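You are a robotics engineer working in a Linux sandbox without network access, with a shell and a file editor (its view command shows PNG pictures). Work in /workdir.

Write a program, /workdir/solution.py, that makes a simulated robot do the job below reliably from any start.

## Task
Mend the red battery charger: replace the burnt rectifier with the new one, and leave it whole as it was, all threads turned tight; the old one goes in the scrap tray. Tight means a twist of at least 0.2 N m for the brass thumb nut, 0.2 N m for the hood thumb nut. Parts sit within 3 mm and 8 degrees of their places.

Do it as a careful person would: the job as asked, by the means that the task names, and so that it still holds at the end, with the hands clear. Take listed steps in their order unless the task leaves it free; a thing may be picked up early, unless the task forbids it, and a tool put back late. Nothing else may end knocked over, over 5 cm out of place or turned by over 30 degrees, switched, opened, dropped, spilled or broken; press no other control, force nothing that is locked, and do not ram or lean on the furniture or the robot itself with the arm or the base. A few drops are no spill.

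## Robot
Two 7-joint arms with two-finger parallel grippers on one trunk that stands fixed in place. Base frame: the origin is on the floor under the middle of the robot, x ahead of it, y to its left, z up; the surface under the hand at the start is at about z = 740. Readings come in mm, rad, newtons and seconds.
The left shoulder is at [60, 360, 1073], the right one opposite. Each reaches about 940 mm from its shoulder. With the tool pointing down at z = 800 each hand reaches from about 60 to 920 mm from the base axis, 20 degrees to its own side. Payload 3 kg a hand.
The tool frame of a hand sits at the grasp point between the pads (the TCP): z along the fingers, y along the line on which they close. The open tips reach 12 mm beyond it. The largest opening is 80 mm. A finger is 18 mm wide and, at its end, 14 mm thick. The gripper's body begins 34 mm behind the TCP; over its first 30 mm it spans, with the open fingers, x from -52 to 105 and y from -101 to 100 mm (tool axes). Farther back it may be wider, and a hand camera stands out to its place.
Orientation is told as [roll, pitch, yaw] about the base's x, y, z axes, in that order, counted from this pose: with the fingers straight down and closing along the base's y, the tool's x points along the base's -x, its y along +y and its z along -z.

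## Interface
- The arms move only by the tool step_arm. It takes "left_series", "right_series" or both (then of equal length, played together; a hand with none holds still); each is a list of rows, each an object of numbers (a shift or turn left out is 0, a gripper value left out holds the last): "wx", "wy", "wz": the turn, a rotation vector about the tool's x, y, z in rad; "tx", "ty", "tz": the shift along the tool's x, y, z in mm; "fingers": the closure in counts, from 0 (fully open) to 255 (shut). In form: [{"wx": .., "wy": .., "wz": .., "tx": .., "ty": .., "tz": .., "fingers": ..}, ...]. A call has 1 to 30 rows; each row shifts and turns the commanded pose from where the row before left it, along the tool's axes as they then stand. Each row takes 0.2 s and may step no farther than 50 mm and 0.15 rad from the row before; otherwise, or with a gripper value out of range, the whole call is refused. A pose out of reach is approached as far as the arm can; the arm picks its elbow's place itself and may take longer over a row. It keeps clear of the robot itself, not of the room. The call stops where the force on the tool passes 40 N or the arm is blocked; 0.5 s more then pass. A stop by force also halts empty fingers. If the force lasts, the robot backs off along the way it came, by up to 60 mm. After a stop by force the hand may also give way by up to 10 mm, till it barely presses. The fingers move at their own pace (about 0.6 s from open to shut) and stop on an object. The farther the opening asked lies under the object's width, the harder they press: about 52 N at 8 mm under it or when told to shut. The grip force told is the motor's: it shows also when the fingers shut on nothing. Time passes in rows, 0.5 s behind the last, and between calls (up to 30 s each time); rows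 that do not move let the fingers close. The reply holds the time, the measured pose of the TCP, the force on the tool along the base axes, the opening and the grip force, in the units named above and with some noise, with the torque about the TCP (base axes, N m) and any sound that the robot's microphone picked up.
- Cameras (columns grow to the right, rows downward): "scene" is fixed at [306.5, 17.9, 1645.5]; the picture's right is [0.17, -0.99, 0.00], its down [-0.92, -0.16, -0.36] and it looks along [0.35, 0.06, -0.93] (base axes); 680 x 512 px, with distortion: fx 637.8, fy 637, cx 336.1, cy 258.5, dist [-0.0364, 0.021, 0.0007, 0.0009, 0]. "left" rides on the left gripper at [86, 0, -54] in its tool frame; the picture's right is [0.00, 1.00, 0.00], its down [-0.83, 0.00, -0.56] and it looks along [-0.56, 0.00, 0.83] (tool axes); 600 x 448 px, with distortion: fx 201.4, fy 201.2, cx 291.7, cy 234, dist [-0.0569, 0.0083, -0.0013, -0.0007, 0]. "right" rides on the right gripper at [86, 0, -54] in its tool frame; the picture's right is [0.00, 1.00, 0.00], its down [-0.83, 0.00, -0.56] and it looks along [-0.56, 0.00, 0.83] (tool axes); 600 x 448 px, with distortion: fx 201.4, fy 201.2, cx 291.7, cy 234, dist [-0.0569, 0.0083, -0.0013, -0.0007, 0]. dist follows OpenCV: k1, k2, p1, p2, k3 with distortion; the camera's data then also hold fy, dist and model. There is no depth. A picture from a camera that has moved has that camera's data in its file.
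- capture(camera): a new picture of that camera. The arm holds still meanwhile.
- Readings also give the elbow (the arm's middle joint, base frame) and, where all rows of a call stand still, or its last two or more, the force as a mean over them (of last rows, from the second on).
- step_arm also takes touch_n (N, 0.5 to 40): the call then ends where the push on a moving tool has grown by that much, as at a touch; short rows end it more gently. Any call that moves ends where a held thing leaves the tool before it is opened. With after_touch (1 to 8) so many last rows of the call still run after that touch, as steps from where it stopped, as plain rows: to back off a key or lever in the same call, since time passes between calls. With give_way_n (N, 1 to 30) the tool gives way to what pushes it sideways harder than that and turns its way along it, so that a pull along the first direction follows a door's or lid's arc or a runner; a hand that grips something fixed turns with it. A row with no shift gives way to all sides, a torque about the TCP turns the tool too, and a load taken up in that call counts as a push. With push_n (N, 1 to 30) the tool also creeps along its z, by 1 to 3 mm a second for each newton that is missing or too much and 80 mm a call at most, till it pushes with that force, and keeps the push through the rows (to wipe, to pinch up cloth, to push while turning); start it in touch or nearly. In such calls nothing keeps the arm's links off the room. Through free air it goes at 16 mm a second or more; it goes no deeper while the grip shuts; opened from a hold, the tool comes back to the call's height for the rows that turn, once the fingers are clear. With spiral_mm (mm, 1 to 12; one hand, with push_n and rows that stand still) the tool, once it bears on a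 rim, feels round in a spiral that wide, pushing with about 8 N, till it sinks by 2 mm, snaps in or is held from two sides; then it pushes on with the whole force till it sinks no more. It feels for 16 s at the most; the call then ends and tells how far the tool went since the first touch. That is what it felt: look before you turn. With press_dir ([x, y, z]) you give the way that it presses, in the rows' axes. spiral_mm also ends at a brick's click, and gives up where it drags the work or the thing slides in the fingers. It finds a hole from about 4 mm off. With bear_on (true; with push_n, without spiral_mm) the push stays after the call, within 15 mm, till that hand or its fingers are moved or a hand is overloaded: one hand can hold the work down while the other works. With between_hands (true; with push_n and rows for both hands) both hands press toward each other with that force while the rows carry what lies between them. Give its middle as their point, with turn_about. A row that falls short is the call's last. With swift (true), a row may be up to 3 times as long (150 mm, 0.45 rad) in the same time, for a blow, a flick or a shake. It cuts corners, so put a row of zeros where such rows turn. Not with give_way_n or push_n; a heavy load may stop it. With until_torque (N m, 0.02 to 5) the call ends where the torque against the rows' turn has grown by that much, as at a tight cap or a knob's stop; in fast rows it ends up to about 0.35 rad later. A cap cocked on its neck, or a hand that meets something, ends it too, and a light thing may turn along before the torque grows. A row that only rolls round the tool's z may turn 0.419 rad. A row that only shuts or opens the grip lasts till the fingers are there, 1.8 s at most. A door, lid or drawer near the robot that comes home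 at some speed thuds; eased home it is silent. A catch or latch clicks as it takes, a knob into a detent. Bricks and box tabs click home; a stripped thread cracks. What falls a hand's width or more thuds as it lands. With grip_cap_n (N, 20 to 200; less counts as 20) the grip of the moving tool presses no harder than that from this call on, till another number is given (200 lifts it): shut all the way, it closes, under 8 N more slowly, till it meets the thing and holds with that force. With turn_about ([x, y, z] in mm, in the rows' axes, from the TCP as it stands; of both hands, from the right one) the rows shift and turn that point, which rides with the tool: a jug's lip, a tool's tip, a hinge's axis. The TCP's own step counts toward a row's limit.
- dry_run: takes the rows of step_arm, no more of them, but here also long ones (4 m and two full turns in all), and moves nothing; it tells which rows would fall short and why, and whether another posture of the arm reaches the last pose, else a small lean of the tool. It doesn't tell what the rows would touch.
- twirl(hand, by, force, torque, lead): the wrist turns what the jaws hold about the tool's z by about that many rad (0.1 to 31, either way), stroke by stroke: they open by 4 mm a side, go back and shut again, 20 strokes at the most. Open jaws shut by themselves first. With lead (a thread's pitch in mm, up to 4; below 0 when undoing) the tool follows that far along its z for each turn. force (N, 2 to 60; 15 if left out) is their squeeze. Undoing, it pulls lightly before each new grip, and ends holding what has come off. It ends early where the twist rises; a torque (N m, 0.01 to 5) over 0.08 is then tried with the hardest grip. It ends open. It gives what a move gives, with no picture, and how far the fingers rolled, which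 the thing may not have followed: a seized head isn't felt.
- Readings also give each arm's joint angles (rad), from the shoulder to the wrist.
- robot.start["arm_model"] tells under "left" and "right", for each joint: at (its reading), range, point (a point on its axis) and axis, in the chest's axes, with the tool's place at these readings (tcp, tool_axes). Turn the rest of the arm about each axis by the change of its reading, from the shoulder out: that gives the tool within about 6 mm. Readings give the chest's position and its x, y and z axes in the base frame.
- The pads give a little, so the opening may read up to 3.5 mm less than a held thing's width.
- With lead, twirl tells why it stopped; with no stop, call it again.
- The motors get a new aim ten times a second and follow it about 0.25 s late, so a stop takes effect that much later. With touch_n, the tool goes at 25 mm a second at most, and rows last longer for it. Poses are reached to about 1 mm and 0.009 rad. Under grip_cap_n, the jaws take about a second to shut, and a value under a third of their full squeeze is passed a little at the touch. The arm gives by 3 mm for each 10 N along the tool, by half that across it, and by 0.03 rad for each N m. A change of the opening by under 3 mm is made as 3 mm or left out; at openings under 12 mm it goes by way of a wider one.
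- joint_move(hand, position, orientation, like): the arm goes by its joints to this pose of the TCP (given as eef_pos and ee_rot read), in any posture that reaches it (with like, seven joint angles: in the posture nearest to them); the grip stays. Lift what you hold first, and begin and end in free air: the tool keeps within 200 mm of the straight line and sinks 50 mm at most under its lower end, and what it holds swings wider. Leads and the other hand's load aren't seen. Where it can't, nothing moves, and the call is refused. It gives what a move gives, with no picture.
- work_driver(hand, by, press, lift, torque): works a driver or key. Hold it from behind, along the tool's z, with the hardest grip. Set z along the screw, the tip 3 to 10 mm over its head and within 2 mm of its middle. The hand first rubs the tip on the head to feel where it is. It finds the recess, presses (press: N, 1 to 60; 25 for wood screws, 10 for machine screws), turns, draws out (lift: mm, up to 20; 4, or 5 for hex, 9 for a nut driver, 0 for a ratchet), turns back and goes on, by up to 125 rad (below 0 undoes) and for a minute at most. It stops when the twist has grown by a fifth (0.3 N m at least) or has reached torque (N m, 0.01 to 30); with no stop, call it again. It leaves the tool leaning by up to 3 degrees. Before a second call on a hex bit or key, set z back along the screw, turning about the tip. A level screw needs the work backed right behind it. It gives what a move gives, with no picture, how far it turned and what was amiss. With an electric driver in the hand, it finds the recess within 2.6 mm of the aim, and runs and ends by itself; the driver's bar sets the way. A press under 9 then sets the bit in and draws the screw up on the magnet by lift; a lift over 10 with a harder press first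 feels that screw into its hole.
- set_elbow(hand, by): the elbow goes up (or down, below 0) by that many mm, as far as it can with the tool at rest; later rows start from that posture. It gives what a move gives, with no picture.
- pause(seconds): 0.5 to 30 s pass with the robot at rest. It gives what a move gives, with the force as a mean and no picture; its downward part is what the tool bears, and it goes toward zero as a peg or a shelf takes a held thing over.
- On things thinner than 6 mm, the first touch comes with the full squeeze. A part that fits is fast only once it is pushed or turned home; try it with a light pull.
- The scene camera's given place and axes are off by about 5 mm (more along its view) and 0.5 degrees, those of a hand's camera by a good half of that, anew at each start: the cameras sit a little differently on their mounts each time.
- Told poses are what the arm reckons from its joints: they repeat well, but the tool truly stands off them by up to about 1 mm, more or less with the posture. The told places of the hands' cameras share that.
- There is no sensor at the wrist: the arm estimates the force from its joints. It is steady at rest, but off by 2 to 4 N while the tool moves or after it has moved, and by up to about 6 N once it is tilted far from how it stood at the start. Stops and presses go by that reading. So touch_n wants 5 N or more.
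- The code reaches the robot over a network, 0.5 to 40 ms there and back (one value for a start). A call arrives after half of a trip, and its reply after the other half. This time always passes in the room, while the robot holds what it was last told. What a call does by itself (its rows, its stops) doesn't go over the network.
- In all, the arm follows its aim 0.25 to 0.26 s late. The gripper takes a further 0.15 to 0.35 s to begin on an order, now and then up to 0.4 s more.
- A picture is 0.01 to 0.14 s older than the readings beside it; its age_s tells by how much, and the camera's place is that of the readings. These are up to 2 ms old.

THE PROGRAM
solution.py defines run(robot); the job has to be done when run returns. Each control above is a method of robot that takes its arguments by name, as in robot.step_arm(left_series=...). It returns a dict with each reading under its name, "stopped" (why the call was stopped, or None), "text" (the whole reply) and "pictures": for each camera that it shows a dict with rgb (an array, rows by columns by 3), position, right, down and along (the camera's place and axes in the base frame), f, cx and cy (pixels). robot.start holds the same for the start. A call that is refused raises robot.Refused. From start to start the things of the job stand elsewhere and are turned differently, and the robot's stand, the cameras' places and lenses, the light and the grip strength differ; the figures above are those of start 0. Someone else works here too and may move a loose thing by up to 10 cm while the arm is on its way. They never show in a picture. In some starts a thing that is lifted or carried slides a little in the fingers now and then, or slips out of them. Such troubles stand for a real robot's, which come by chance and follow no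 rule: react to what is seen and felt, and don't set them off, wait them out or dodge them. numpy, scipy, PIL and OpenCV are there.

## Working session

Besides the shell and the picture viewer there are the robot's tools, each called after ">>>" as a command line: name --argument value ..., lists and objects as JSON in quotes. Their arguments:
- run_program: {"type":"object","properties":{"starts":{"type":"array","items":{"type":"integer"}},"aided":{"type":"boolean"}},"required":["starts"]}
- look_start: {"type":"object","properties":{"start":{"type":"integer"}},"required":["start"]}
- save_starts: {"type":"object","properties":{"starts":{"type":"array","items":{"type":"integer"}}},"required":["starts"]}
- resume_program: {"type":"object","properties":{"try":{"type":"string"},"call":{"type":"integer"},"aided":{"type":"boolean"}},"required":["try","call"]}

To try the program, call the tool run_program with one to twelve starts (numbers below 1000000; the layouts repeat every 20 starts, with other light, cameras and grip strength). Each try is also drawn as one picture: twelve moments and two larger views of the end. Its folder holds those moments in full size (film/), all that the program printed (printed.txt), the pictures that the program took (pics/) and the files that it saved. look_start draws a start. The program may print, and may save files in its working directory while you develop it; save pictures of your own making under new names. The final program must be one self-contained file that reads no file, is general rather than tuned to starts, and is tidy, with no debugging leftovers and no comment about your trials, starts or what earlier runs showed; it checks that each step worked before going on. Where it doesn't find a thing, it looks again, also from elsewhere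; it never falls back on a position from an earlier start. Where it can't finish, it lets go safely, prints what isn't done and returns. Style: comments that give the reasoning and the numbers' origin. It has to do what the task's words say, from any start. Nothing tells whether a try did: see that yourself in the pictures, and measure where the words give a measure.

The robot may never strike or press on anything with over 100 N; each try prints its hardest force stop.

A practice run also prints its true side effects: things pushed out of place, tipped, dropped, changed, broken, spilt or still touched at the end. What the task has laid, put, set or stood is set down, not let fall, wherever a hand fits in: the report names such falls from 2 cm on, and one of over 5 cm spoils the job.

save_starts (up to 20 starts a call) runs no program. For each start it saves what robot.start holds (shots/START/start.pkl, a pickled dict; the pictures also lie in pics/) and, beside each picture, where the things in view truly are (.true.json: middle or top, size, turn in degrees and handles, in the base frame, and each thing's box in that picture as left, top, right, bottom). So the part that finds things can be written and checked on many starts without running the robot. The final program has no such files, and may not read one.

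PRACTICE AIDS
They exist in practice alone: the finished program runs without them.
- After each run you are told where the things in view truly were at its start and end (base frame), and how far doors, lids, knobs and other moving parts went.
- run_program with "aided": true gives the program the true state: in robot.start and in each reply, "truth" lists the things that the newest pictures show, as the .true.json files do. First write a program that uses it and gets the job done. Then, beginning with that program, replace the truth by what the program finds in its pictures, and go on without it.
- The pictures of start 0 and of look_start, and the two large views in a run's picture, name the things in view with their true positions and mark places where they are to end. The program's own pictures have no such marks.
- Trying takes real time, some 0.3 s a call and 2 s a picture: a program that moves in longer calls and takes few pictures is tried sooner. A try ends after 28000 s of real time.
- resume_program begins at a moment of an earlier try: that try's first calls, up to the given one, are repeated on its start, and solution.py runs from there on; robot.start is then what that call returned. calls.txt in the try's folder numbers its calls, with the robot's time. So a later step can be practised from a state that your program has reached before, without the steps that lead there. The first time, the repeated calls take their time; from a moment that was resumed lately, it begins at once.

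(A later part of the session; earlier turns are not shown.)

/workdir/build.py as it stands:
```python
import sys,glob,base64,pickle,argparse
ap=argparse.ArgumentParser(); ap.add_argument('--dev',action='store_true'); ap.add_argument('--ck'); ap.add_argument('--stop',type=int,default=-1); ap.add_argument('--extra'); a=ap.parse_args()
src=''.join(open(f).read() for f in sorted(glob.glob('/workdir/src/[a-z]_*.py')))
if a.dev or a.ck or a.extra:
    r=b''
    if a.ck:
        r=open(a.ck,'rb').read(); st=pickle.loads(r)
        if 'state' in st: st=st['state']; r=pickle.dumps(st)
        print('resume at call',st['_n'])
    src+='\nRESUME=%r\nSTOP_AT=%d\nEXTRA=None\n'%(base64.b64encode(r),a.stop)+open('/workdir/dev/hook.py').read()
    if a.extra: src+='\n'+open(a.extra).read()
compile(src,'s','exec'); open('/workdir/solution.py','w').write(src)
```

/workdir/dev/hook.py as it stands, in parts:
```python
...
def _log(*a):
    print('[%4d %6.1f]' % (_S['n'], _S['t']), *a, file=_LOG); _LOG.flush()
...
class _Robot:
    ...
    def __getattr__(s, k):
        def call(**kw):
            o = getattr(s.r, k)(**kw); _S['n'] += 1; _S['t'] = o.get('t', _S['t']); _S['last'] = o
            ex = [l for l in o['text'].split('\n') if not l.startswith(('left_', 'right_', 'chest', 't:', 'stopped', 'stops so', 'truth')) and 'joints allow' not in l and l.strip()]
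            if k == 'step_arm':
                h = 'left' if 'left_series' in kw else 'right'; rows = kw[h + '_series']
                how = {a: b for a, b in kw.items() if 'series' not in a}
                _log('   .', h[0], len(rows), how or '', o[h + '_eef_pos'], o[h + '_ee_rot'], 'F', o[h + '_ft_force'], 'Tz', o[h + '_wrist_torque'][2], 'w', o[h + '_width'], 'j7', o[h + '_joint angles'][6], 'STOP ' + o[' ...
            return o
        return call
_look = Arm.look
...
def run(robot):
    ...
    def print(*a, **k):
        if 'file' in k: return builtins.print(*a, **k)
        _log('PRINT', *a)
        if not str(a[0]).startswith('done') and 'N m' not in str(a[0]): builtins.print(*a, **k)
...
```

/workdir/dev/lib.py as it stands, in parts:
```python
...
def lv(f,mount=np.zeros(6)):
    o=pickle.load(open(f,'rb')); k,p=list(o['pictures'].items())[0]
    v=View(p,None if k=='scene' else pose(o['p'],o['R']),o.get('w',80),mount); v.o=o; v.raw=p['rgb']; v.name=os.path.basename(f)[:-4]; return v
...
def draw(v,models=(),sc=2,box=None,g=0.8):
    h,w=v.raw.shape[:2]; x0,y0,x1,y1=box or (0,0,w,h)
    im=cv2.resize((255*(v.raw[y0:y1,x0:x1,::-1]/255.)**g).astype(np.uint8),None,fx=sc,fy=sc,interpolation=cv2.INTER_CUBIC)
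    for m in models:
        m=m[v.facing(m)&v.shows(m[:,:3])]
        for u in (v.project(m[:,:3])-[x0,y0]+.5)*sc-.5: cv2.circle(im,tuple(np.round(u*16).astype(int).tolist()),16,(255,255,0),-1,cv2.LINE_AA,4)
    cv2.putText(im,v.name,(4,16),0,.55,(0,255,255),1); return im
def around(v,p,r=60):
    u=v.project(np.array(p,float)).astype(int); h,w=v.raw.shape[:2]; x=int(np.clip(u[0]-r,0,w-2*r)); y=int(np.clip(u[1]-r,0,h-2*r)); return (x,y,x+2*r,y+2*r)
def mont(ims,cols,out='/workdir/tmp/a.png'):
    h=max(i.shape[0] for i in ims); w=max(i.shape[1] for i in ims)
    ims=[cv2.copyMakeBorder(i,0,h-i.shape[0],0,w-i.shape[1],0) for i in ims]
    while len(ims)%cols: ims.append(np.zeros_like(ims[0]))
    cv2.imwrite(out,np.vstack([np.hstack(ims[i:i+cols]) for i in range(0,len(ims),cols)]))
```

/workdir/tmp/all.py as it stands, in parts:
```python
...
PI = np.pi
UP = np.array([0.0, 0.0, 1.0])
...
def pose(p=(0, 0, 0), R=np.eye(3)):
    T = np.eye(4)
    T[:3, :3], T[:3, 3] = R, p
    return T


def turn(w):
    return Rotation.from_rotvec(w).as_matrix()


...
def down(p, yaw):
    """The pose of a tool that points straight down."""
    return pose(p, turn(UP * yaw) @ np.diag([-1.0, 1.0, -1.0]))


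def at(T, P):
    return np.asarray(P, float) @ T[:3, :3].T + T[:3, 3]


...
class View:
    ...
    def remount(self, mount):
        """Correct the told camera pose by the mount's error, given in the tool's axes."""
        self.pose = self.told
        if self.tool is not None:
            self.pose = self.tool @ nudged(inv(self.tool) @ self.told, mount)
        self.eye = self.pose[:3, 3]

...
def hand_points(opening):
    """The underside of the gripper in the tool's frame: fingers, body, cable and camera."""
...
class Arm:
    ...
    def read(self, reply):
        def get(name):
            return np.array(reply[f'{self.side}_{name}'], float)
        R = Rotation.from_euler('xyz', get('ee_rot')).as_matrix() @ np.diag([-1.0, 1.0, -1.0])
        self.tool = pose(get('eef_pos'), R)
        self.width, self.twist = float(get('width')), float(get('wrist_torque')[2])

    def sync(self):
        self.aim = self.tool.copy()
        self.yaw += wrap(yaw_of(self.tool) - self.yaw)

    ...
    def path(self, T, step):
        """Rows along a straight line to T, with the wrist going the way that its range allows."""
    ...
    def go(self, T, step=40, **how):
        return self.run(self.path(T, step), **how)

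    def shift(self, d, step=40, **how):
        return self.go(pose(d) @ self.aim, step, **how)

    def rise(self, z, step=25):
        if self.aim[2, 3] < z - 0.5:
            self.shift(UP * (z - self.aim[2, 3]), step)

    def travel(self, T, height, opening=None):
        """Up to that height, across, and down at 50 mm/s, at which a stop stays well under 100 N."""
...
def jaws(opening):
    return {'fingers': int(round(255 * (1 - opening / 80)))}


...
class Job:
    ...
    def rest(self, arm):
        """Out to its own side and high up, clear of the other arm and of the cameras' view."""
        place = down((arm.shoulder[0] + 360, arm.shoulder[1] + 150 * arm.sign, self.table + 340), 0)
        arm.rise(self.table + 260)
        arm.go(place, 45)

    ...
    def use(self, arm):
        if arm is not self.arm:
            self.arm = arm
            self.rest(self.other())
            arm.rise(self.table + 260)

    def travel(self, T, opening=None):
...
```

```bash
cd /workdir && for d in 019_start20 020_start30 020_start31 020_start32 020_start34 020_start48; do echo "== $d"; grep -n -B7 -A3 'left the tool' runs/$d/log.txt | cut -c1-260; done
```

```text
== 019_start20
390-[ 273  494.6]    . r 1  [513.4, -99.6, 775.6] [-0.002, 0.002, 1.557] F [0.4, 1.2, 0.0] Tz 0.18 w 54.4 j7 -0.775  
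391-[ 274  495.3]    . r 1  [513.4, -99.6, 775.6] [-0.002, 0.002, 1.557] F [0.4, 1.1, 0.2] Tz 0.19 w 54.4 j7 -0.777  
392-[ 275  496.0]    . r 1  [512.9, -99.7, 775.1] [0.003, -0.004, 1.558] F [0.5, 1.0, 0.5] Tz 0.22 w 54.4 j7 -0.789  
393-[ 276  497.3]    . r 4 {'touch_n': 6} [512.8, -100.3, 761.4] [0.003, -0.005, 1.558] F [0.3, 0.4, 1.2] Tz 0.23 w 54.4 j7 -0.775  
394-[ 277  499.1]    . r 2  [513.1, -100.5, 761.0] [0.003, -0.004, 1.558] F [0.6, 0.5, 0.8] Tz 0.21 w 41.0 j7 -0.775  
395-[ 277  499.1] > mount heat sink
396-[ 278  500.5]    . r 4  [512.8, -100.2, 779.0] [0.003, -0.004, 1.558] F [-0.1, 1.2, -1.7] Tz 0.09 w 41.0 j7 -0.792  
397:[ 279  501.6]    . r 5  [513.1, -101.3, 847.6] [0.009, 0.0, 1.557] F [-0.2, 0.9, -0.9] Tz 0.2 w 16.5 j7 -0.873 STOP stopped in row 4 (right hand): the held thing left the tool; the commanded pose is now the measured one 
398-[ 279  501.6] PRINT the heat sink slipped out of the fingers
399-[ 279  501.6] > search heat sink [ 513.  -100.8  836.4]
400-[ 280  503.1]    . r 5  [512.6, -101.0, 970.3] [0.007, 0.0, 1.559] F [0.1, 1.0, -1.1] Tz 0.08 w 0.0 j7 -1.016  
== 020_start30
167-[ 122  266.0] > bring hood nut park
168-[ 122  266.0] > park hood nut
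169-[ 122  266.0] < free_spot hood nut = [463.3 -90.3 754.6] y54.4 t0.0 
170-[ 122  266.0] > set_down hood nut [463.3 -90.3 754.6] y54.4 t0.0
171-[ 123  267.4]    . r 4  [665.0, -50.2, 878.7] [0.0, 0.002, 2.522] F [0.8, -0.2, -0.5] Tz -0.04 w 24.3 j7 -1.658  
172-[ 124  268.1]    . r 1  [665.3, -50.9, 890.9] [0.0, 0.002, 2.522] F [0.4, -0.3, -1.2] Tz -0.1 w 24.3 j7 -1.665  
173-[ 125  271.0]    . r 12  [463.8, -91.0, 891.3] [-0.005, 0.003, 0.956] F [0.0, -0.8, -0.2] Tz 0.08 w 24.3 j7 -0.188  
174:[ 126  272.5]    . r 12  [463.7, -90.4, 841.7] [-0.004, 0.004, 0.948] F [0.7, 0.1, -0.2] Tz -0.03 w 0.0 j7 -0.037 STOP stopped in row 6 (right hand): the held thing left the tool; the commanded pose is now the measured one ['heard: thud']
175-[ 126  272.5] PRINT the hood nut slipped out of the fingers
176-[ 126  272.5] > search hood nut [463.7 -90.4 834.4]
177-[ 127  274.2]    . r 6  [463.7, -90.4, 970.1] [-0.004, 0.004, 0.948] F [0.5, -1.8, -1.3] Tz 0.02 w 0.0 j7 -0.407  
== 020_start31
515-[ 366  653.5]    . r 1  [362.9, 21.1, 871.3] [-0.005, 0.002, 1.572] F [0.9, -0.5, -0.6] Tz -0.08 w 26.3 j7 -0.456  
516-[ 367  654.3]    . r 1  [363.2, 21.3, 870.5] [0.004, 0.003, 1.572] F [0.8, -0.4, -0.7] Tz -0.09 w 26.3 j7 -0.461  
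517-[ 368  655.0]    . r 1  [363.2, 21.2, 870.4] [0.004, 0.003, 1.572] F [0.9, -0.4, -0.6] Tz -0.08 w 26.3 j7 -0.461  
518-[ 369  656.7]    . r 6 {'touch_n': 6} [363.2, 21.2, 849.8] [0.004, 0.003, 1.572] F [0.6, 0.1, 0.7] Tz 0.05 w 26.3 j7 -0.405  
519-[ 370  658.0]    . r 2  [363.1, 20.7, 849.6] [-0.002, -0.005, 1.571] F [0.9, 0.4, 0.0] Tz 0.15 w 13.7 j7 -0.405  
520-[ 370  658.0] > mount hood
521-[ 371  659.3]    . r 4  [363.7, 20.7, 867.5] [0.0, -0.003, 1.573] F [1.8, 0.1, -5.9] Tz -0.08 w 13.7 j7 -0.457  
522:[ 372  660.6]    . r 5  [363.0, 20.5, 967.0] [-0.002, -0.005, 1.573] F [0.7, 0.7, -1.9] Tz -0.1 w 0.0 j7 -0.717 STOP stopped in row 5 (right hand): the held thing left the tool; the commanded pose is now the measured one 
523-[ 372  660.6] PRINT the hood slipped out of the fingers
524-[ 372  660.6] > search hood [363.1  20.8 938. ]
525-[ 373  661.3]    . r 1  [363.6, 20.4, 970.6] [0.0, -0.003, 1.573] F [1.2, 0.6, -1.7] Tz -0.08 w 0.0 j7 -0.723  
== 020_start32
371-[ 258  482.8] < recognise new rectifier = ([ 673.4 -115.8  767.5] y0.2 t0.0, 0.77) 
372-[ 259  484.4]    . r 5  [674.3, -115.7, 791.2] [-0.002, 0.001, 1.577] F [-1.8, -0.4, -0.5] Tz 0.19 w 44.1 j7 -0.63  
373-[ 260  485.1]    . r 1  [673.2, -115.7, 789.8] [-0.002, 0.001, 1.577] F [-0.9, -0.4, -1.4] Tz 0.16 w 44.1 j7 -0.628  
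374-[ 261  486.4]    . r 4 {'touch_n': 6} [673.4, -115.5, 777.7] [-0.002, 0.001, 1.577] F [0.4, -1.2, 0.5] Tz 0.24 w 44.1 j7 -0.625  
375-[ 262  488.2]    . r 2  [673.5, -115.6, 777.7] [-0.002, 0.001, 1.577] F [0.3, -1.4, 0.6] Tz 0.26 w 31.5 j7 -0.623  
376-[ 262  488.2] > mount new rectifier
377-[ 263  489.5]    . r 4  [673.4, -115.7, 796.0] [-0.002, 0.001, 1.577] F [-0.8, -0.8, -2.3] Tz -0.18 w 31.5 j7 -0.628  
378:[ 264  490.9]    . r 4  [672.7, -115.9, 892.2] [-0.003, 0.001, 1.577] F [-1.6, -1.6, -1.4] Tz 0.0 w 21.3 j7 -0.667 STOP stopped in row 4 (right hand): the held thing left the tool; the commanded pose is now the measured one 
379-[ 264  490.9] PRINT the new rectifier slipped out of the fingers
380-[ 264  490.9] > search new rectifier [ 672.7 -116.1  882. ]
381-[ 265  492.2]    . r 4  [672.5, -115.7, 970.5] [-0.003, 0.001, 1.577] F [0.4, -1.2, -2.3] Tz -0.08 w 0.0 j7 -0.705  
== 020_start34
366-[ 254  482.0]    . r 1  [674.1, -115.4, 789.5] [-0.006, -0.004, 1.565] F [-1.8, -2.1, 0.1] Tz 0.02 w 44.0 j7 -0.62  
367-[ 255  482.7]    . r 1  [673.4, -114.4, 789.5] [0.003, 0.001, 1.565] F [-1.1, -1.7, -0.6] Tz 0.01 w 44.0 j7 -0.621  
368-[ 256  483.4]    . r 1  [673.8, -115.2, 789.2] [0.003, 0.001, 1.565] F [-1.5, -1.3, -0.9] Tz 0.04 w 44.0 j7 -0.623  
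369-[ 257  484.8]    . r 4 {'touch_n': 6} [673.5, -115.0, 776.6] [0.003, 0.001, 1.565] F [-0.7, -0.8, 0.6] Tz 0.03 w 44.0 j7 -0.618  
370-[ 258  486.6]    . r 2  [673.6, -115.5, 776.6] [0.0, 0.0, 1.574] F [-1.7, -2.8, 1.3] Tz 0.03 w 31.4 j7 -0.625  
371-[ 258  486.6] > mount new rectifier
372-[ 259  487.9]    . r 4  [673.1, -115.7, 794.3] [0.0, 0.0, 1.574] F [0.8, -2.0, -1.2] Tz -0.08 w 31.4 j7 -0.63  
373:[ 260  489.1]    . r 4  [673.3, -116.0, 879.0] [0.0, 0.0, 1.574] F [-0.1, -1.5, -0.5] Tz -0.06 w 0.0 j7 -0.661 STOP stopped in row 4 (right hand): the held thing left the tool; the commanded pose is now the measured one 
374-[ 260  489.1] PRINT the new rectifier slipped out of the fingers
375-[ 260  489.1] > search new rectifier [ 673.3 -115.7  869.6]
376-[ 261  490.5]    . r 4  [673.4, -115.6, 970.7] [0.0, 0.0, 1.574] F [-1.2, -0.9, 0.7] Tz 0.07 w 0.0 j7 -0.707  
== 020_start48
321-[ 224  448.7] LOOK v0224 new 774,-65,762 y0 t0 | hood 463,119,797 y0 t0 | brass nut 572,-82,747 y175 t0 | hood nut 563,188,747 y171 t0 | hood nut 563,29,747 y88 t0 | burnt 724,84,790 y0 t0 | chassis 718,120,801 y0 t0 | repair board 724,100,750 y0 t0 | scra
322-[ 224  448.7] < find_charger = True [722.6 118.7 739.9] y0.8 t0.0
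323-[ 224  448.7] < recognise burnt rectifier = ([723.2  83.9 794.9] y1.1 t0.0, 0.71) 
324-[ 225  450.3]    . l 5  [723.2, 84.0, 817.0] [0.002, -0.002, -1.555] F [0.3, -1.6, 0.2] Tz -0.02 w 43.9 j7 -1.473  
325-[ 226  451.7]    . l 4 {'touch_n': 6} [723.4, 84.7, 804.0] [0.002, -0.002, -1.555] F [-0.4, -1.9, -0.5] Tz 0.04 w 43.9 j7 -1.477  
326-[ 227  453.3]    . l 2  [723.5, 84.7, 804.2] [0.004, -0.002, -1.555] F [-0.4, -1.9, -0.6] Tz 0.04 w 31.7 j7 -1.477  
327-[ 227  453.3] > scrap burnt rectifier
328:[ 228  454.7]    . l 4  [722.6, 84.1, 819.2] [0.0, 0.0, -1.555] F [-0.4, -1.2, -1.8] Tz -0.03 w 4.7 j7 -1.478 STOP stopped in row 4 (left hand): the held thing left the tool; the commanded pose is now the measured one 
329-[ 228  454.7] PRINT the burnt rectifier slipped out of the fingers
330-[ 228  454.7] > search burnt rectifier [722.6  83.3 809.9]
331-[ 229  456.8]    . l 7  [722.0, 84.4, 968.3] [-0.007, -0.009, -1.555] F [-1.5, -1.3, -24.5] Tz -0.07 w 4.4 j7 -1.419  
```

```bash
cd /workdir && ls runs/020_start32/*.pkl | tail -5; ls runs/020_start30/v*.pkl | tail -9; tail -12 runs/020_start22/log.txt | cut -c1-420; cat > dev/t8.py <<'E'
exec(open('/workdir/dev/lib.py').read())
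ims=[]
for d,name,n in (('020_start32','new',2),('020_start34','new',2),('020_start30','hood',2)):
    fs=sorted(glob.glob('/workdir/runs/%s/v*.pkl'%d))[-n:] if name=='new' else sorted(glob.glob('/workdir/runs/%s/v*.pkl'%d))[-8:-6]
    for f in fs:
        v=lv(f); v.remount(v.o['mount'])
        t=[x for x in v.o['truth'] if name in x['name'] and 'centre' in x and x['tilt']>30]
        print(f,t)
        ims.append(draw(v,[],4,around(v,t[0]['centre'],55)))
mont(ims,3)
E
python dev/t8.py
```

```text
runs/020_start32/v0235.pkl
runs/020_start32/v0247.pkl
runs/020_start32/v0258.pkl
runs/020_start32/v0268.pkl
runs/020_start32/v0270.pkl
runs/020_start30/v0088.pkl
runs/020_start30/v0129.pkl
runs/020_start30/v0131.pkl
runs/020_start30/v0134.pkl
runs/020_start30/v0137.pkl
runs/020_start30/v0140.pkl
runs/020_start30/v0142.pkl
runs/020_start30/v0146.pkl
runs/020_start30/v0148.pkl
[ 255  482.1]    . r 1  [721.4, -65.5, 791.0] [-0.002, -0.007, 1.56] F [0.8, -0.2, -0.4] Tz 0.1 w 44.1 j7 -0.653  
[ 256  482.8]    . r 1  [722.4, -65.9, 790.4] [-0.002, 0.005, 1.56] F [0.5, -0.3, -0.8] Tz 0.21 w 44.1 j7 -0.646  
[ 257  483.5]    . r 1  [721.8, -65.3, 789.3] [0.005, -0.002, 1.56] F [0.5, -0.3, -1.1] Tz 0.2 w 44.1 j7 -0.649  
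[ 258  484.6]    . r 3 {'touch_n': 6} [721.6, -65.5, 777.1] [0.005, -0.002, 1.56] F [0.4, -0.6, 0.4] Tz 0.31 w 44.1 j7 -0.649  
[ 259  485.9]    . r 2  [721.5, -65.4, 777.2] [0.005, -0.002, 1.56] F [0.4, -0.5, 0.4] Tz 0.31 w 31.2 j7 -0.649  
[ 259  485.9] > mount new rectifier
[ 260  487.2]    . r 4  [721.7, -65.6, 795.1] [0.005, 0.0, 1.56] F [-0.6, 0.0, -0.7] Tz 0.12 w 31.2 j7 -0.649  
[ 261  488.5]    . r 4  [721.0, -66.1, 894.6] [0.005, 0.0, 1.56] F [0.3, -1.4, -0.9] Tz 0.16 w 31.2 j7 -0.661  
[ 262  489.6]    . r 4  [703.1, -9.5, 894.4] [0.003, -0.002, 1.564] F [0.1, -1.3, 0.1] Tz 0.18 w 31.2 j7 -0.546  ['right hand out of reach, approached as far as the arm can: row 2 (row 2: joint 1 at its end (1 is at the shoulder); short by 21.0 mm and 0.0 rad)']
[ 262  489.6] PRINT stopped: the right arm was stopped on its way (it fell short)
[ 262  489.6] PRINT not done: plug in the new rectifier; put back the heat sink; put on the brass nut; tighten the brass nut; put back the hood; put on a hood nut; tighten that nut; put on a hood nut; tighten that nut
[ 262  489.6] PRINT steps done 11 real 660 s
/workdir/runs/020_start32/v0268.pkl [{'name': 'new rectifier', 'centre': [625.0, -84.0, 759.0], 'size': [32.0, 32.0, 21.0], 'yaw': -93.0, 'tilt': 180, 'foot_top_z': [749.0, 770.0]}]
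/workdir/runs/020_start32/v0270.pkl [{'name': 'new rectifier', 'centre': [625.0, -84.0, 759.0], 'size': [32.0, 32.0, 21.0], 'yaw': -93.0, 'tilt': 180, 'foot_top_z': [749.0, 770.0]}]
/workdir/runs/020_start34/v0276.pkl [{'name': 'new rectifier', 'centre': [630.0, -110.0, 759.0], 'size': [32.0, 32.0, 21.0], 'yaw': -95.0, 'tilt': 180, 'foot_top_z': [749.0, 770.0]}]
/workdir/runs/020_start34/v0278.pkl [{'name': 'new rectifier', 'centre': [630.0, -110.0, 759.0], 'size': [32.0, 32.0, 21.0], 'yaw': -95.0, 'tilt': 180, 'foot_top_z': [749.0, 770.0]}]
/workdir/runs/020_start30/v0129.pkl [{'name': 'hood thumb nut', 'centre': [450.0, -83.0, 752.0], 'size': [26.0, 26.0, 14.0], 'yaw': 59.0, 'tilt': 90, 'foot_top_z': [735.0, 769.0]}]
/workdir/runs/020_start30/v0131.pkl [{'name': 'hood thumb nut', 'centre': [450.0, -83.0, 752.0], 'size': [26.0, 26.0, 14.0], 'yaw': 59.0, 'tilt': 90, 'foot_top_z': [735.0, 769.0]}]
```

View /workdir/tmp/a.png

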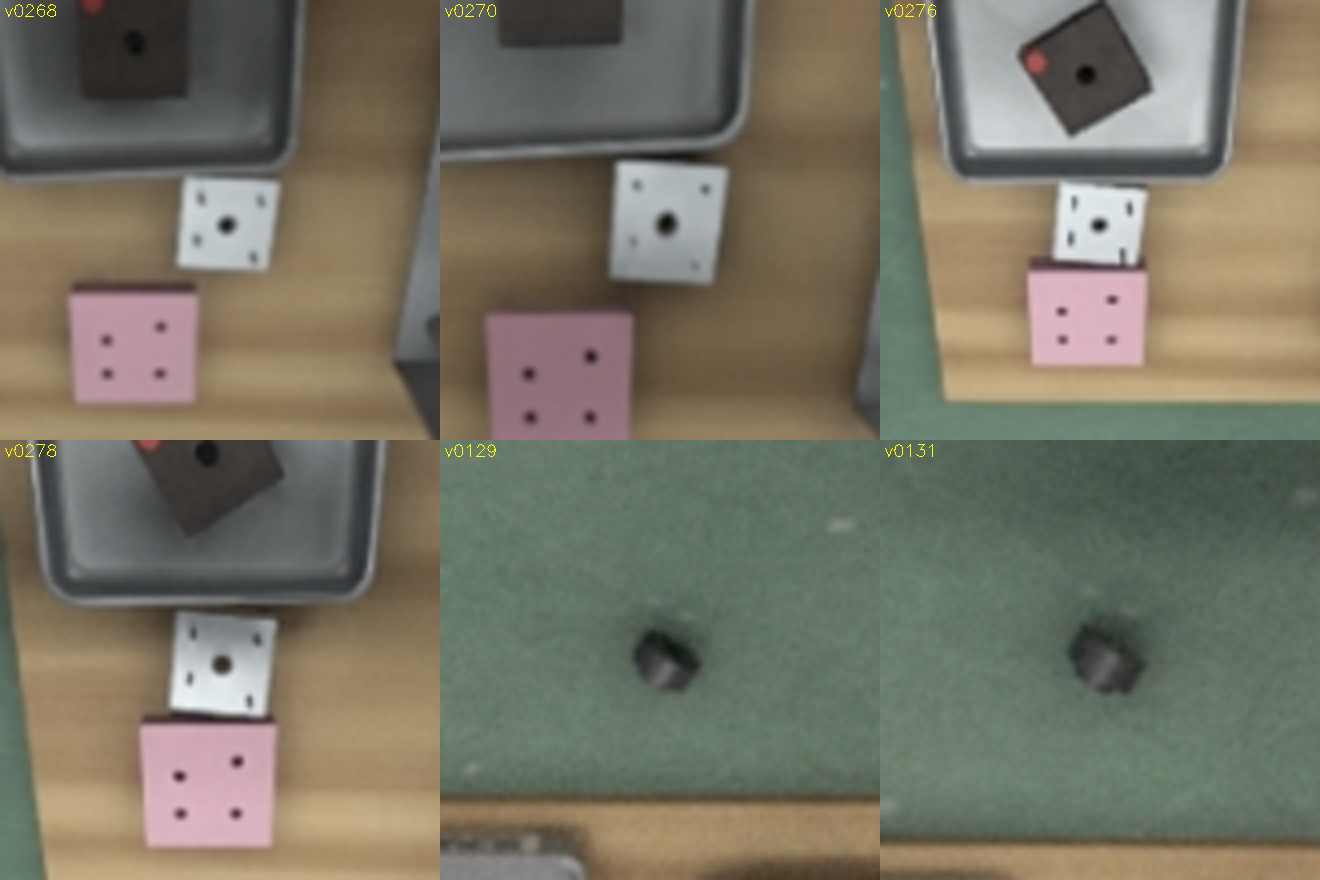

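```bash
cd /workdir && cat dev/e15.py | head -40; sed -n 1,5p runs/020_start22/calls.txt | cut -c1-200; grep -n 'STEP 11' runs/020_start{22,32,34}/log.txt; grep -n 'STEP 1[12]' runs/019_start20/log.txt; sed -n '/STEP 11/,$p' runs/020_start22/log.txt | cut -c1-150 | head -20; grep '\. r' runs/020_start22/log.txt | cut -c1-130 | head -30
```

```text
def run(robot):
    L=Arm(robot,'left')
    def rd(rows,tag):
        o=L.step(rows); print(tag,'yaw',o['left_ee_rot'][2],'j7',o['left_joint angles'][6],'Tz',o['left_wrist_torque'][2],'F',L.F.round(1).tolist(),'w',o['left_width'],o['stopped'] or '')
    rd([{},{}],'open'); rd([{'fingers':255},{},{},{}],'shut')
    for k in range(12): rd([{'wz':-0.02},{}],'u%d'%k)
    truth(L.cap('t0'),('brass','chassis','board'))
    for k in range(40): rd([{'wz':0.02},{}],'d%d'%k)
    truth(L.cap('t1'),('brass','chassis','board'))
    for k in range(10): rd([{'wz':-0.02},{}],'u%d'%k)
    truth(L.cap('t1'),('brass','chassis','board'))
1 3.4 s step_arm
2 4.9 s step_arm
3 4.9 s capture
4 6.2 s step_arm
5 7.7 s step_arm
runs/020_start22/log.txt:354:[ 247  465.4] === STEP 11
runs/020_start32/log.txt:362:[ 252  467.8] === STEP 11
runs/020_start34/log.txt:354:[ 245  464.4] === STEP 11
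348:[ 244  461.1] === STEP 11
380:[ 266  485.3] === STEP 12
[ 247  465.4] === STEP 11
[ 247  465.4] > bring new rectifier mount
[ 247  465.4] > take new rectifier True
[ 248  467.5]    . l 8  [620.7, -62.4, 1000.0] [-0.002, 0.005, -1.578] F [0.7, -0.5, 0.0] Tz -0.04 w 43.5 j7 -1.241  
[ 249  470.8]    . l 14  [418.0, 511.7, 1077.0] [-0.005, -0.002, 0.002] F [1.3, -2.7, 0.4] Tz -0.02 w 43.5 j7 -0.764  
[ 250  472.1]    . r 4  [419.4, -510.7, 1080.6] [0.002, -0.005, 1.576] F [0.8, -0.1, -0.2] Tz 0.08 w 80.1 j7 -2.173  
[ 251  475.9]    . r 13  [723.3, -65.2, 954.0] [0.0, -0.009, 1.578] F [-0.5, -1.0, 0.4] Tz 0.13 w 44.1 j7 -0.754  
[ 252  479.8]    . r 13  [723.0, -63.7, 826.7] [0.0, -0.007, 1.578] F [0.6, -1.4, -0.3] Tz 0.42 w 44.1 j7 -0.684  
[ 253  479.8] LOOK v0253 new 723,-63,762 y0 t0 | hood 413,122,797 y0 t0 | brass nut 525,-79,747 y174 t0 | hood nut 513,191,747 y169 t0 | hood nut 512,
[ 253  479.8] < recognise new rectifier = ([721.7 -65.6 767.4] y-0.6 t0.0, 0.53) 
[ 254  481.4]    . r 5  [722.1, -64.5, 793.0] [0.0, -0.007, 1.56] F [0.9, -0.6, -0.5] Tz 0.17 w 44.1 j7 -0.654  
[ 255  482.1]    . r 1  [721.4, -65.5, 791.0] [-0.002, -0.007, 1.56] F [0.8, -0.2, -0.4] Tz 0.1 w 44.1 j7 -0.653  
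[ 256  482.8]    . r 1  [722.4, -65.9, 790.4] [-0.002, 0.005, 1.56] F [0.5, -0.3, -0.8] Tz 0.21 w 44.1 j7 -0.646  
[ 257  483.5]    . r 1  [721.8, -65.3, 789.3] [0.005, -0.002, 1.56] F [0.5, -0.3, -1.1] Tz 0.2 w 44.1 j7 -0.649  
[ 258  484.6]    . r 3 {'touch_n': 6} [721.6, -65.5, 777.1] [0.005, -0.002, 1.56] F [0.4, -0.6, 0.4] Tz 0.31 w 44.1 j7 -0.649  
[ 259  485.9]    . r 2  [721.5, -65.4, 777.2] [0.005, -0.002, 1.56] F [0.4, -0.5, 0.4] Tz 0.31 w 31.2 j7 -0.649  
[ 259  485.9] > mount new rectifier
[ 260  487.2]    . r 4  [721.7, -65.6, 795.1] [0.005, 0.0, 1.56] F [-0.6, 0.0, -0.7] Tz 0.12 w 31.2 j7 -0.649  
[ 261  488.5]    . r 4  [721.0, -66.1, 894.6] [0.005, 0.0, 1.56] F [0.3, -1.4, -0.9] Tz 0.16 w 31.2 j7 -0.661  
[ 262  489.6]    . r 4  [703.1, -9.5, 894.4] [0.003, -0.002, 1.564] F [0.1, -1.3, 0.1] Tz 0.18 w 31.2 j7 -0.546  ['right hand out of reach, approached
[   1    3.4]    . r 8  [419.7, -510.0, 1079.7] [0.003, 0.0, -0.002] F [0.1, -0.2, -0.3] Tz 0.29 w 80.1 j7 -0.281  
[  24   35.0]    . r 8  [419.9, -510.1, 1079.3] [-0.002, 0.0, 2.916] F [-0.1, 0.5, -0.2] Tz 0.04 w 80.1 j7 -2.897  
[  25   39.4]    . r 16  [670.3, 117.7, 953.5] [-0.002, 0.0, -2.353] F [-0.8, -0.3, -1.3] Tz -0.07 w 80.1 j7 -3.389  
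[  26   41.1]    . r 2  [670.1, 117.2, 941.8] [-0.002, -0.002, -2.354] F [-1.2, -0.8, -0.4] Tz 0.2 w 80.1 j7 -3.389  
[  28   42.4]    . r 4  [669.5, 118.0, 942.0] [-0.004, -0.005, 2.377] F [-0.8, -1.6, -0.8] Tz 0.18 w 80.1 j7 -1.906  
[  29   43.1]    . r 1  [669.6, 118.1, 942.9] [-0.004, -0.005, 2.379] F [-0.7, -1.5, -0.5] Tz 0.1 w 80.1 j7 -1.908  
[  31   44.5]    . r 4  [670.0, 117.7, 942.4] [0.004, -0.002, 0.826] F [-0.2, 0.1, 0.0] Tz 0.21 w 80.1 j7 -0.419  
[  32   45.2]    . r 1  [670.1, 117.6, 942.4] [0.004, -0.002, 0.832] F [0.2, -0.1, -0.1] Tz 0.11 w 80.1 j7 -0.426  
[  34   46.5]    . r 4  [669.4, 118.4, 941.8] [0.003, -0.002, -0.724] F [-0.5, -0.3, 0.4] Tz 0.31 w 80.1 j7 1.089  
[  35   47.2]    . r 1  [669.5, 118.3, 942.0] [0.004, 0.0, -0.717] F [-0.4, -0.5, 0.5] Tz 0.24 w 80.1 j7 1.08  
[  37   48.6]    . r 3  [669.9, 117.4, 1002.2] [0.004, -0.002, -0.715] F [-0.1, -0.8, 0.3] Tz 0.17 w 80.1 j7 1.115  
[  38   52.5]    . r 16  [419.7, -510.4, 1079.8] [0.009, 0.0, 0.0] F [-0.3, -0.5, 0.2] Tz 0.21 w 80.1 j7 -0.717  
[ 250  472.1]    . r 4  [419.4, -510.7, 1080.6] [0.002, -0.005, 1.576] F [0.8, -0.1, -0.2] Tz 0.08 w 80.1 j7 -2.173  
[ 251  475.9]    . r 13  [723.3, -65.2, 954.0] [0.0, -0.009, 1.578] F [-0.5, -1.0, 0.4] Tz 0.13 w 44.1 j7 -0.754  
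[ 252  479.8]    . r 13  [723.0, -63.7, 826.7] [0.0, -0.007, 1.578] F [0.6, -1.4, -0.3] Tz 0.42 w 44.1 j7 -0.684  
[ 254  481.4]    . r 5  [722.1, -64.5, 793.0] [0.0, -0.007, 1.56] F [0.9, -0.6, -0.5] Tz 0.17 w 44.1 j7 -0.654  
[ 255  482.1]    . r 1  [721.4, -65.5, 791.0] [-0.002, -0.007, 1.56] F [0.8, -0.2, -0.4] Tz 0.1 w 44.1 j7 -0.653  
[ 256  482.8]    . r 1  [722.4, -65.9, 790.4] [-0.002, 0.005, 1.56] F [0.5, -0.3, -0.8] Tz 0.21 w 44.1 j7 -0.646  
[ 257  483.5]    . r 1  [721.8, -65.3, 789.3] [0.005, -0.002, 1.56] F [0.5, -0.3, -1.1] Tz 0.2 w 44.1 j7 -0.649  
[ 258  484.6]    . r 3 {'touch_n': 6} [721.6, -65.5, 777.1] [0.005, -0.002, 1.56] F [0.4, -0.6, 0.4] Tz 0.31 w 44.1 j7 -0.649  
[ 259  485.9]    . r 2  [721.5, -65.4, 777.2] [0.005, -0.002, 1.56] F [0.4, -0.5, 0.4] Tz 0.31 w 31.2 j7 -0.649  
[ 260  487.2]    . r 4  [721.7, -65.6, 795.1] [0.005, 0.0, 1.56] F [-0.6, 0.0, -0.7] Tz 0.12 w 31.2 j7 -0.649  
[ 261  488.5]    . r 4  [721.0, -66.1, 894.6] [0.005, 0.0, 1.56] F [0.3, -1.4, -0.9] Tz 0.16 w 31.2 j7 -0.661  
[ 262  489.6]    . r 4  [703.1, -9.5, 894.4] [0.003, -0.002, 1.564] F [0.1, -1.3, 0.1] Tz 0.18 w 31.2 j7 -0.546  ['right hand out 
```

```bash
cd /workdir && python - <<'E'
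s=open('dev/hook.py').read()
s=s.replace("'j7', o[h + '_joint angles'][6],","'q', ' '.join('%.2f' % q for q in o[h + '_joint angles']),")
s=s.replace("""            return o
        return call""","""            elif k != 'capture':
                _log('   ,', k, {a: b for a, b in kw.items() if 'series' not in a}, o.get('stopped'), ex, ' '.join('%.2f' % q for q in o.get(kw.get('hand', 'left') + '_joint angles', [])))
            return o
        return call""")
open('dev/hook.py','w').write(s)
E
cat > dev/x1.py <<'E'
def _x(job):
    rb=job.robot
    L,R=job.arms
    def tilted(p,yaw,pitch):
        return down(p,yaw)@pose((0,0,0),turn(Y*pitch))
    job.use(L); job.use(R); job.rest(R)
    for yaw in (3.9,2.4,0.8,-0.7):
        R.travel(down((670,118,1000),yaw),1000)
    job.rest(R)
    R.travel(down((723,-65,950),1.57),950)
    rows=R.path(down((672,86,950),1.57),45)
    o=rb.dry_run(right_series=rows); print('DRY',o.keys(),o['text'])
    o=rb.dry_run(right_series=[{'tx':900.}]); print('DRY',o['text'])
    T=R.tool
    rpy=Rotation.from_matrix(T[:3,:3]@np.diag([-1.,1,-1])).as_euler('xyz')
    o=rb.joint_move(hand='right',position=T[:3,3].tolist(),orientation=rpy.tolist(),like=[0.4,0.4,0,1.8,0,1.0,-1.0]); R.read(o); R.sync()
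    R.go(down((672,86,950),1.57),45)
    job.rest(R)
    # tilt limits
    for yaw in (PI/2,0,PI):
      for deg in ((0,-20,-26,-30,-34,30,45,52,58,64) if yaw==PI/2 else (40,46,52,58)):
        T=tilted((430,-60,740+60),yaw,np.radians(deg))
        try:
            R.rise(900)
            why=R.go(pose(UP*100)@T,40)
            if why: print('no',yaw,deg,why); continue
            why=R.go(T,20)
            R.run([jaws(30)])
            why=R.shift(UP*-60,4,touch_n=6)
            P=at(R.tool,hand_points(30)); k=P[:,2].argmin()
            print('yaw %.1f tilt %d toolz %s tcp %.1f lowest %.1f'%(yaw,deg,R.tool[:3,2].round(2).tolist(),R.tool[2,3]-740,P[k,2]-740),hand_points(30)[k],(why or '')[:60])
            if deg in (-30,58): rb.capture(camera='scene'); rb.capture(camera='right')
        except Exception as e: print('ERR',e)
def EXTRA(job): Job.mend=_x
E
python build.py --extra dev/x1.py
```

```text
(no output)
```

>>> run_program --starts '[22]' --aided true

```text
start 22: the program ran to its end; ended at 199 s after 117 calls; force stops 0; side effects: none; picture: runs/021_start22/film.png
truly, at the start (base frame, mm): new rectifier middle [723.0, -65.0, 762.0], turned -90.0 degrees; charger hood middle [673.0, 120.0, 816.0], turned -90.0 degrees; hood thumb nut middle [631.0, 190.0, 846.0], turned -90.0 degrees; hood thumb nut middle [715.0, 50.0, 846.0], turned -90.0 degrees; scrap top [621.0, -65.0, 753.0], turned -90.0 degrees; lead plate pack middle [638.0, -208.0, 803.0], turned -90.0 degrees; lead plate pack middle [638.0, -270.0, 803.0], turned -90.0 degrees; lead plate pack middle [638.0, -332.0, 803.0], turned -90.0 degrees; lead plate pack middle [758.0, -208.0, 803.0], turned -90.0 degrees; lead plate pack middle [758.0, -270.0, 803.0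], turned -90.0 degrees; lead plate pack middle [758.0, -332.0, 803.0], turned -90.0 degrees; plate stand middle [698.0, -270.0, 751.0], turned -90.0 degrees; charger chassis middle [667.0, 120.0, 801.0], turned -90.0 degrees; scrap tray middle [621.0, -65.0, 759.0], turned -90.0 degrees; repair board middle [673.0, 100.0, 750.0], turned -90.0 degrees; folded blue t-shirt middle [741.0, 528.0, 769.0], turned -89.0 degrees
truly, at the end (base frame, mm): new rectifier middle [723.0, -65.0, 762.0], turned -90.0 degrees; charger hood middle [673.0, 120.0, 816.0], turned -90.0 degrees; hood thumb nut middle [631.0, 190.0, 846.0], turned -90.0 degrees; hood thumb nut middle [715.0, 50.0, 846.0], turned -90.0 degrees; scrap top [621.0, -65.0, 753.0], turned -90.0 degrees; scrap tray middle [621.0, -65.0, 759.0], turned -90.0 degrees; lead plate pack middle [638.0, -208.0, 803.0], turned -90.0 degrees; repair board middle [673.0, 100.0, 750.0], turned -90.0 degrees; lead plate pack middle [638.0, -270.0, 803.0], turned -90.0 degrees; charger chassis middle [667.0, 120.0, 801.0], turned -90.0 degrees; plate stand middle [698.0, -270.0, 751.0], turned -90.0 degrees; lead plate pack middle [638.0, -332.0, 803.0], turned -90.0 degrees; lead plate pack middle [758.0, -208.0, 803.0], turned -90.0 degrees; lead plate pack middle [758.0, -270.0, 803.0], turned -90.0 degrees; lead plate pack middle [758.0, -332.0, 803.0], turned -90.0 degrees; folded blue t-shirt middle [741.0, 528.0, 769.0], turned -89.0 degrees
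0.01, -0.0, -1.0] tcp 12.7 lowest 0.5 [ -9. -29.  12.] stopped in row 15 (right hand): the force on the tool change
yaw 1.6 tilt -20 toolz [0.0, 0.34, -0.94] tcp 14.7 lowest 0.3 [ 9. 29. 12.] stopped in row 14 (right hand): the force on the tool change
yaw 1.6 tilt -26 toolz [-0.0, 0.44, -0.9] tcp 15.2 lowest 0.4 [  9. -29.  12.] stopped in row 14 (right hand): the force on the tool change
yaw 1.6 tilt -30 toolz [0.0, 0.5, -0.87] tcp 15.5 lowest -0.7 [105.  30. -42.] stopped in row 14 (right hand): the force on the tool change
yaw 1.6 tilt -34 toolz [-0.0, 0.56, -0.83] tcp 15.3 lowest -9.0 [105. -30. -42.] stopped in row 14 (right hand): the force on the tool change
yaw 1.6 tilt 30 toolz [0.0, -0.5, -0.87] tcp 15.5 lowest 0.5 [-9. 29. 12.] stopped in row 14 (right hand): the force on the tool change
yaw 1.6 tilt 45 toolz [0.0, -0.71, -0.7] tcp 15.3 lowest 0.5 [-9. 15. 12.] stopped in row 14 (right hand): the force on the tool change
yaw 1.6 tilt 52 toolz [0.0, -0.79, -0.62] tcp 14.9 lowest 0.4 [-9. 15. 12.] stopped in row 14 (right hand): the force on the tool change
yaw 1.6 tilt 58 toolz [-0.0, -0.85, -0.53] tcp 20.3 lowest 5.5 [-52. -70. -55.] stopped in row 12 (right hand): the force on the tool change
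yaw 1.6 tilt 64 toolz [-0.0, -0.9, -0.44] tcp 27.3 lowest 4.8 [-52. -70. -55.] stopped in row 11 (right hand): the force on the tool change
yaw 0.0 tilt 40 toolz [-0.64, -0.0, -0.76] tcp 15.7 lowest 0.6 [-9. 29. 12.] stopped in row 14 (right hand): the force on the tool change
yaw 0.0 tilt 46 toolz [-0.72, 0.0, -0.7] tcp 15.3 lowest 0.4 [ -9. -29.  12.] stopped in row 14 (right hand): the force on the tool change
yaw 0.0 tilt 52 toolz [-0.79, -0.0, -0.62] tcp 15.3 lowest 0.7 [-9. 29. 12.] stopped in row 14 (right hand): the force on the tool change
yaw 0.0 tilt 58 toolz [-0.85, 0.0, -0.53] tcp 21.0 lowest 5.7 [-52. -70. -55.] stopped in row 12 (right hand): the force on the tool change
yaw 3.1 tilt 40 toolz [0.64, -0.0, -0.76] tcp 15.4 lowest 0.3 [ -9. -29.  12.] stopped in row 14 (right hand): the force on the tool change
yaw 3.1 tilt 46 toolz [0.72, 0.0, -0.69] tcp 15.2 lowest 0.3 [-9. 29. 12.] stopped in row 14 (right hand): the force on the tool change
yaw 3.1 tilt 52 toolz [0.79, -0.01, -0.62] tcp 14.7 lowest 0.1 [ -9. -29.  12.] stopped in row 14 (right hand): the force on the tool change
yaw 3.1 tilt 58 toolz [0.85, 0.0, -0.53] tcp 20.9 lowest 5.8 [-52.  70. -55.] stopped in row 12 (right hand): the force on the tool change
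steps done 0 real 107 s
```

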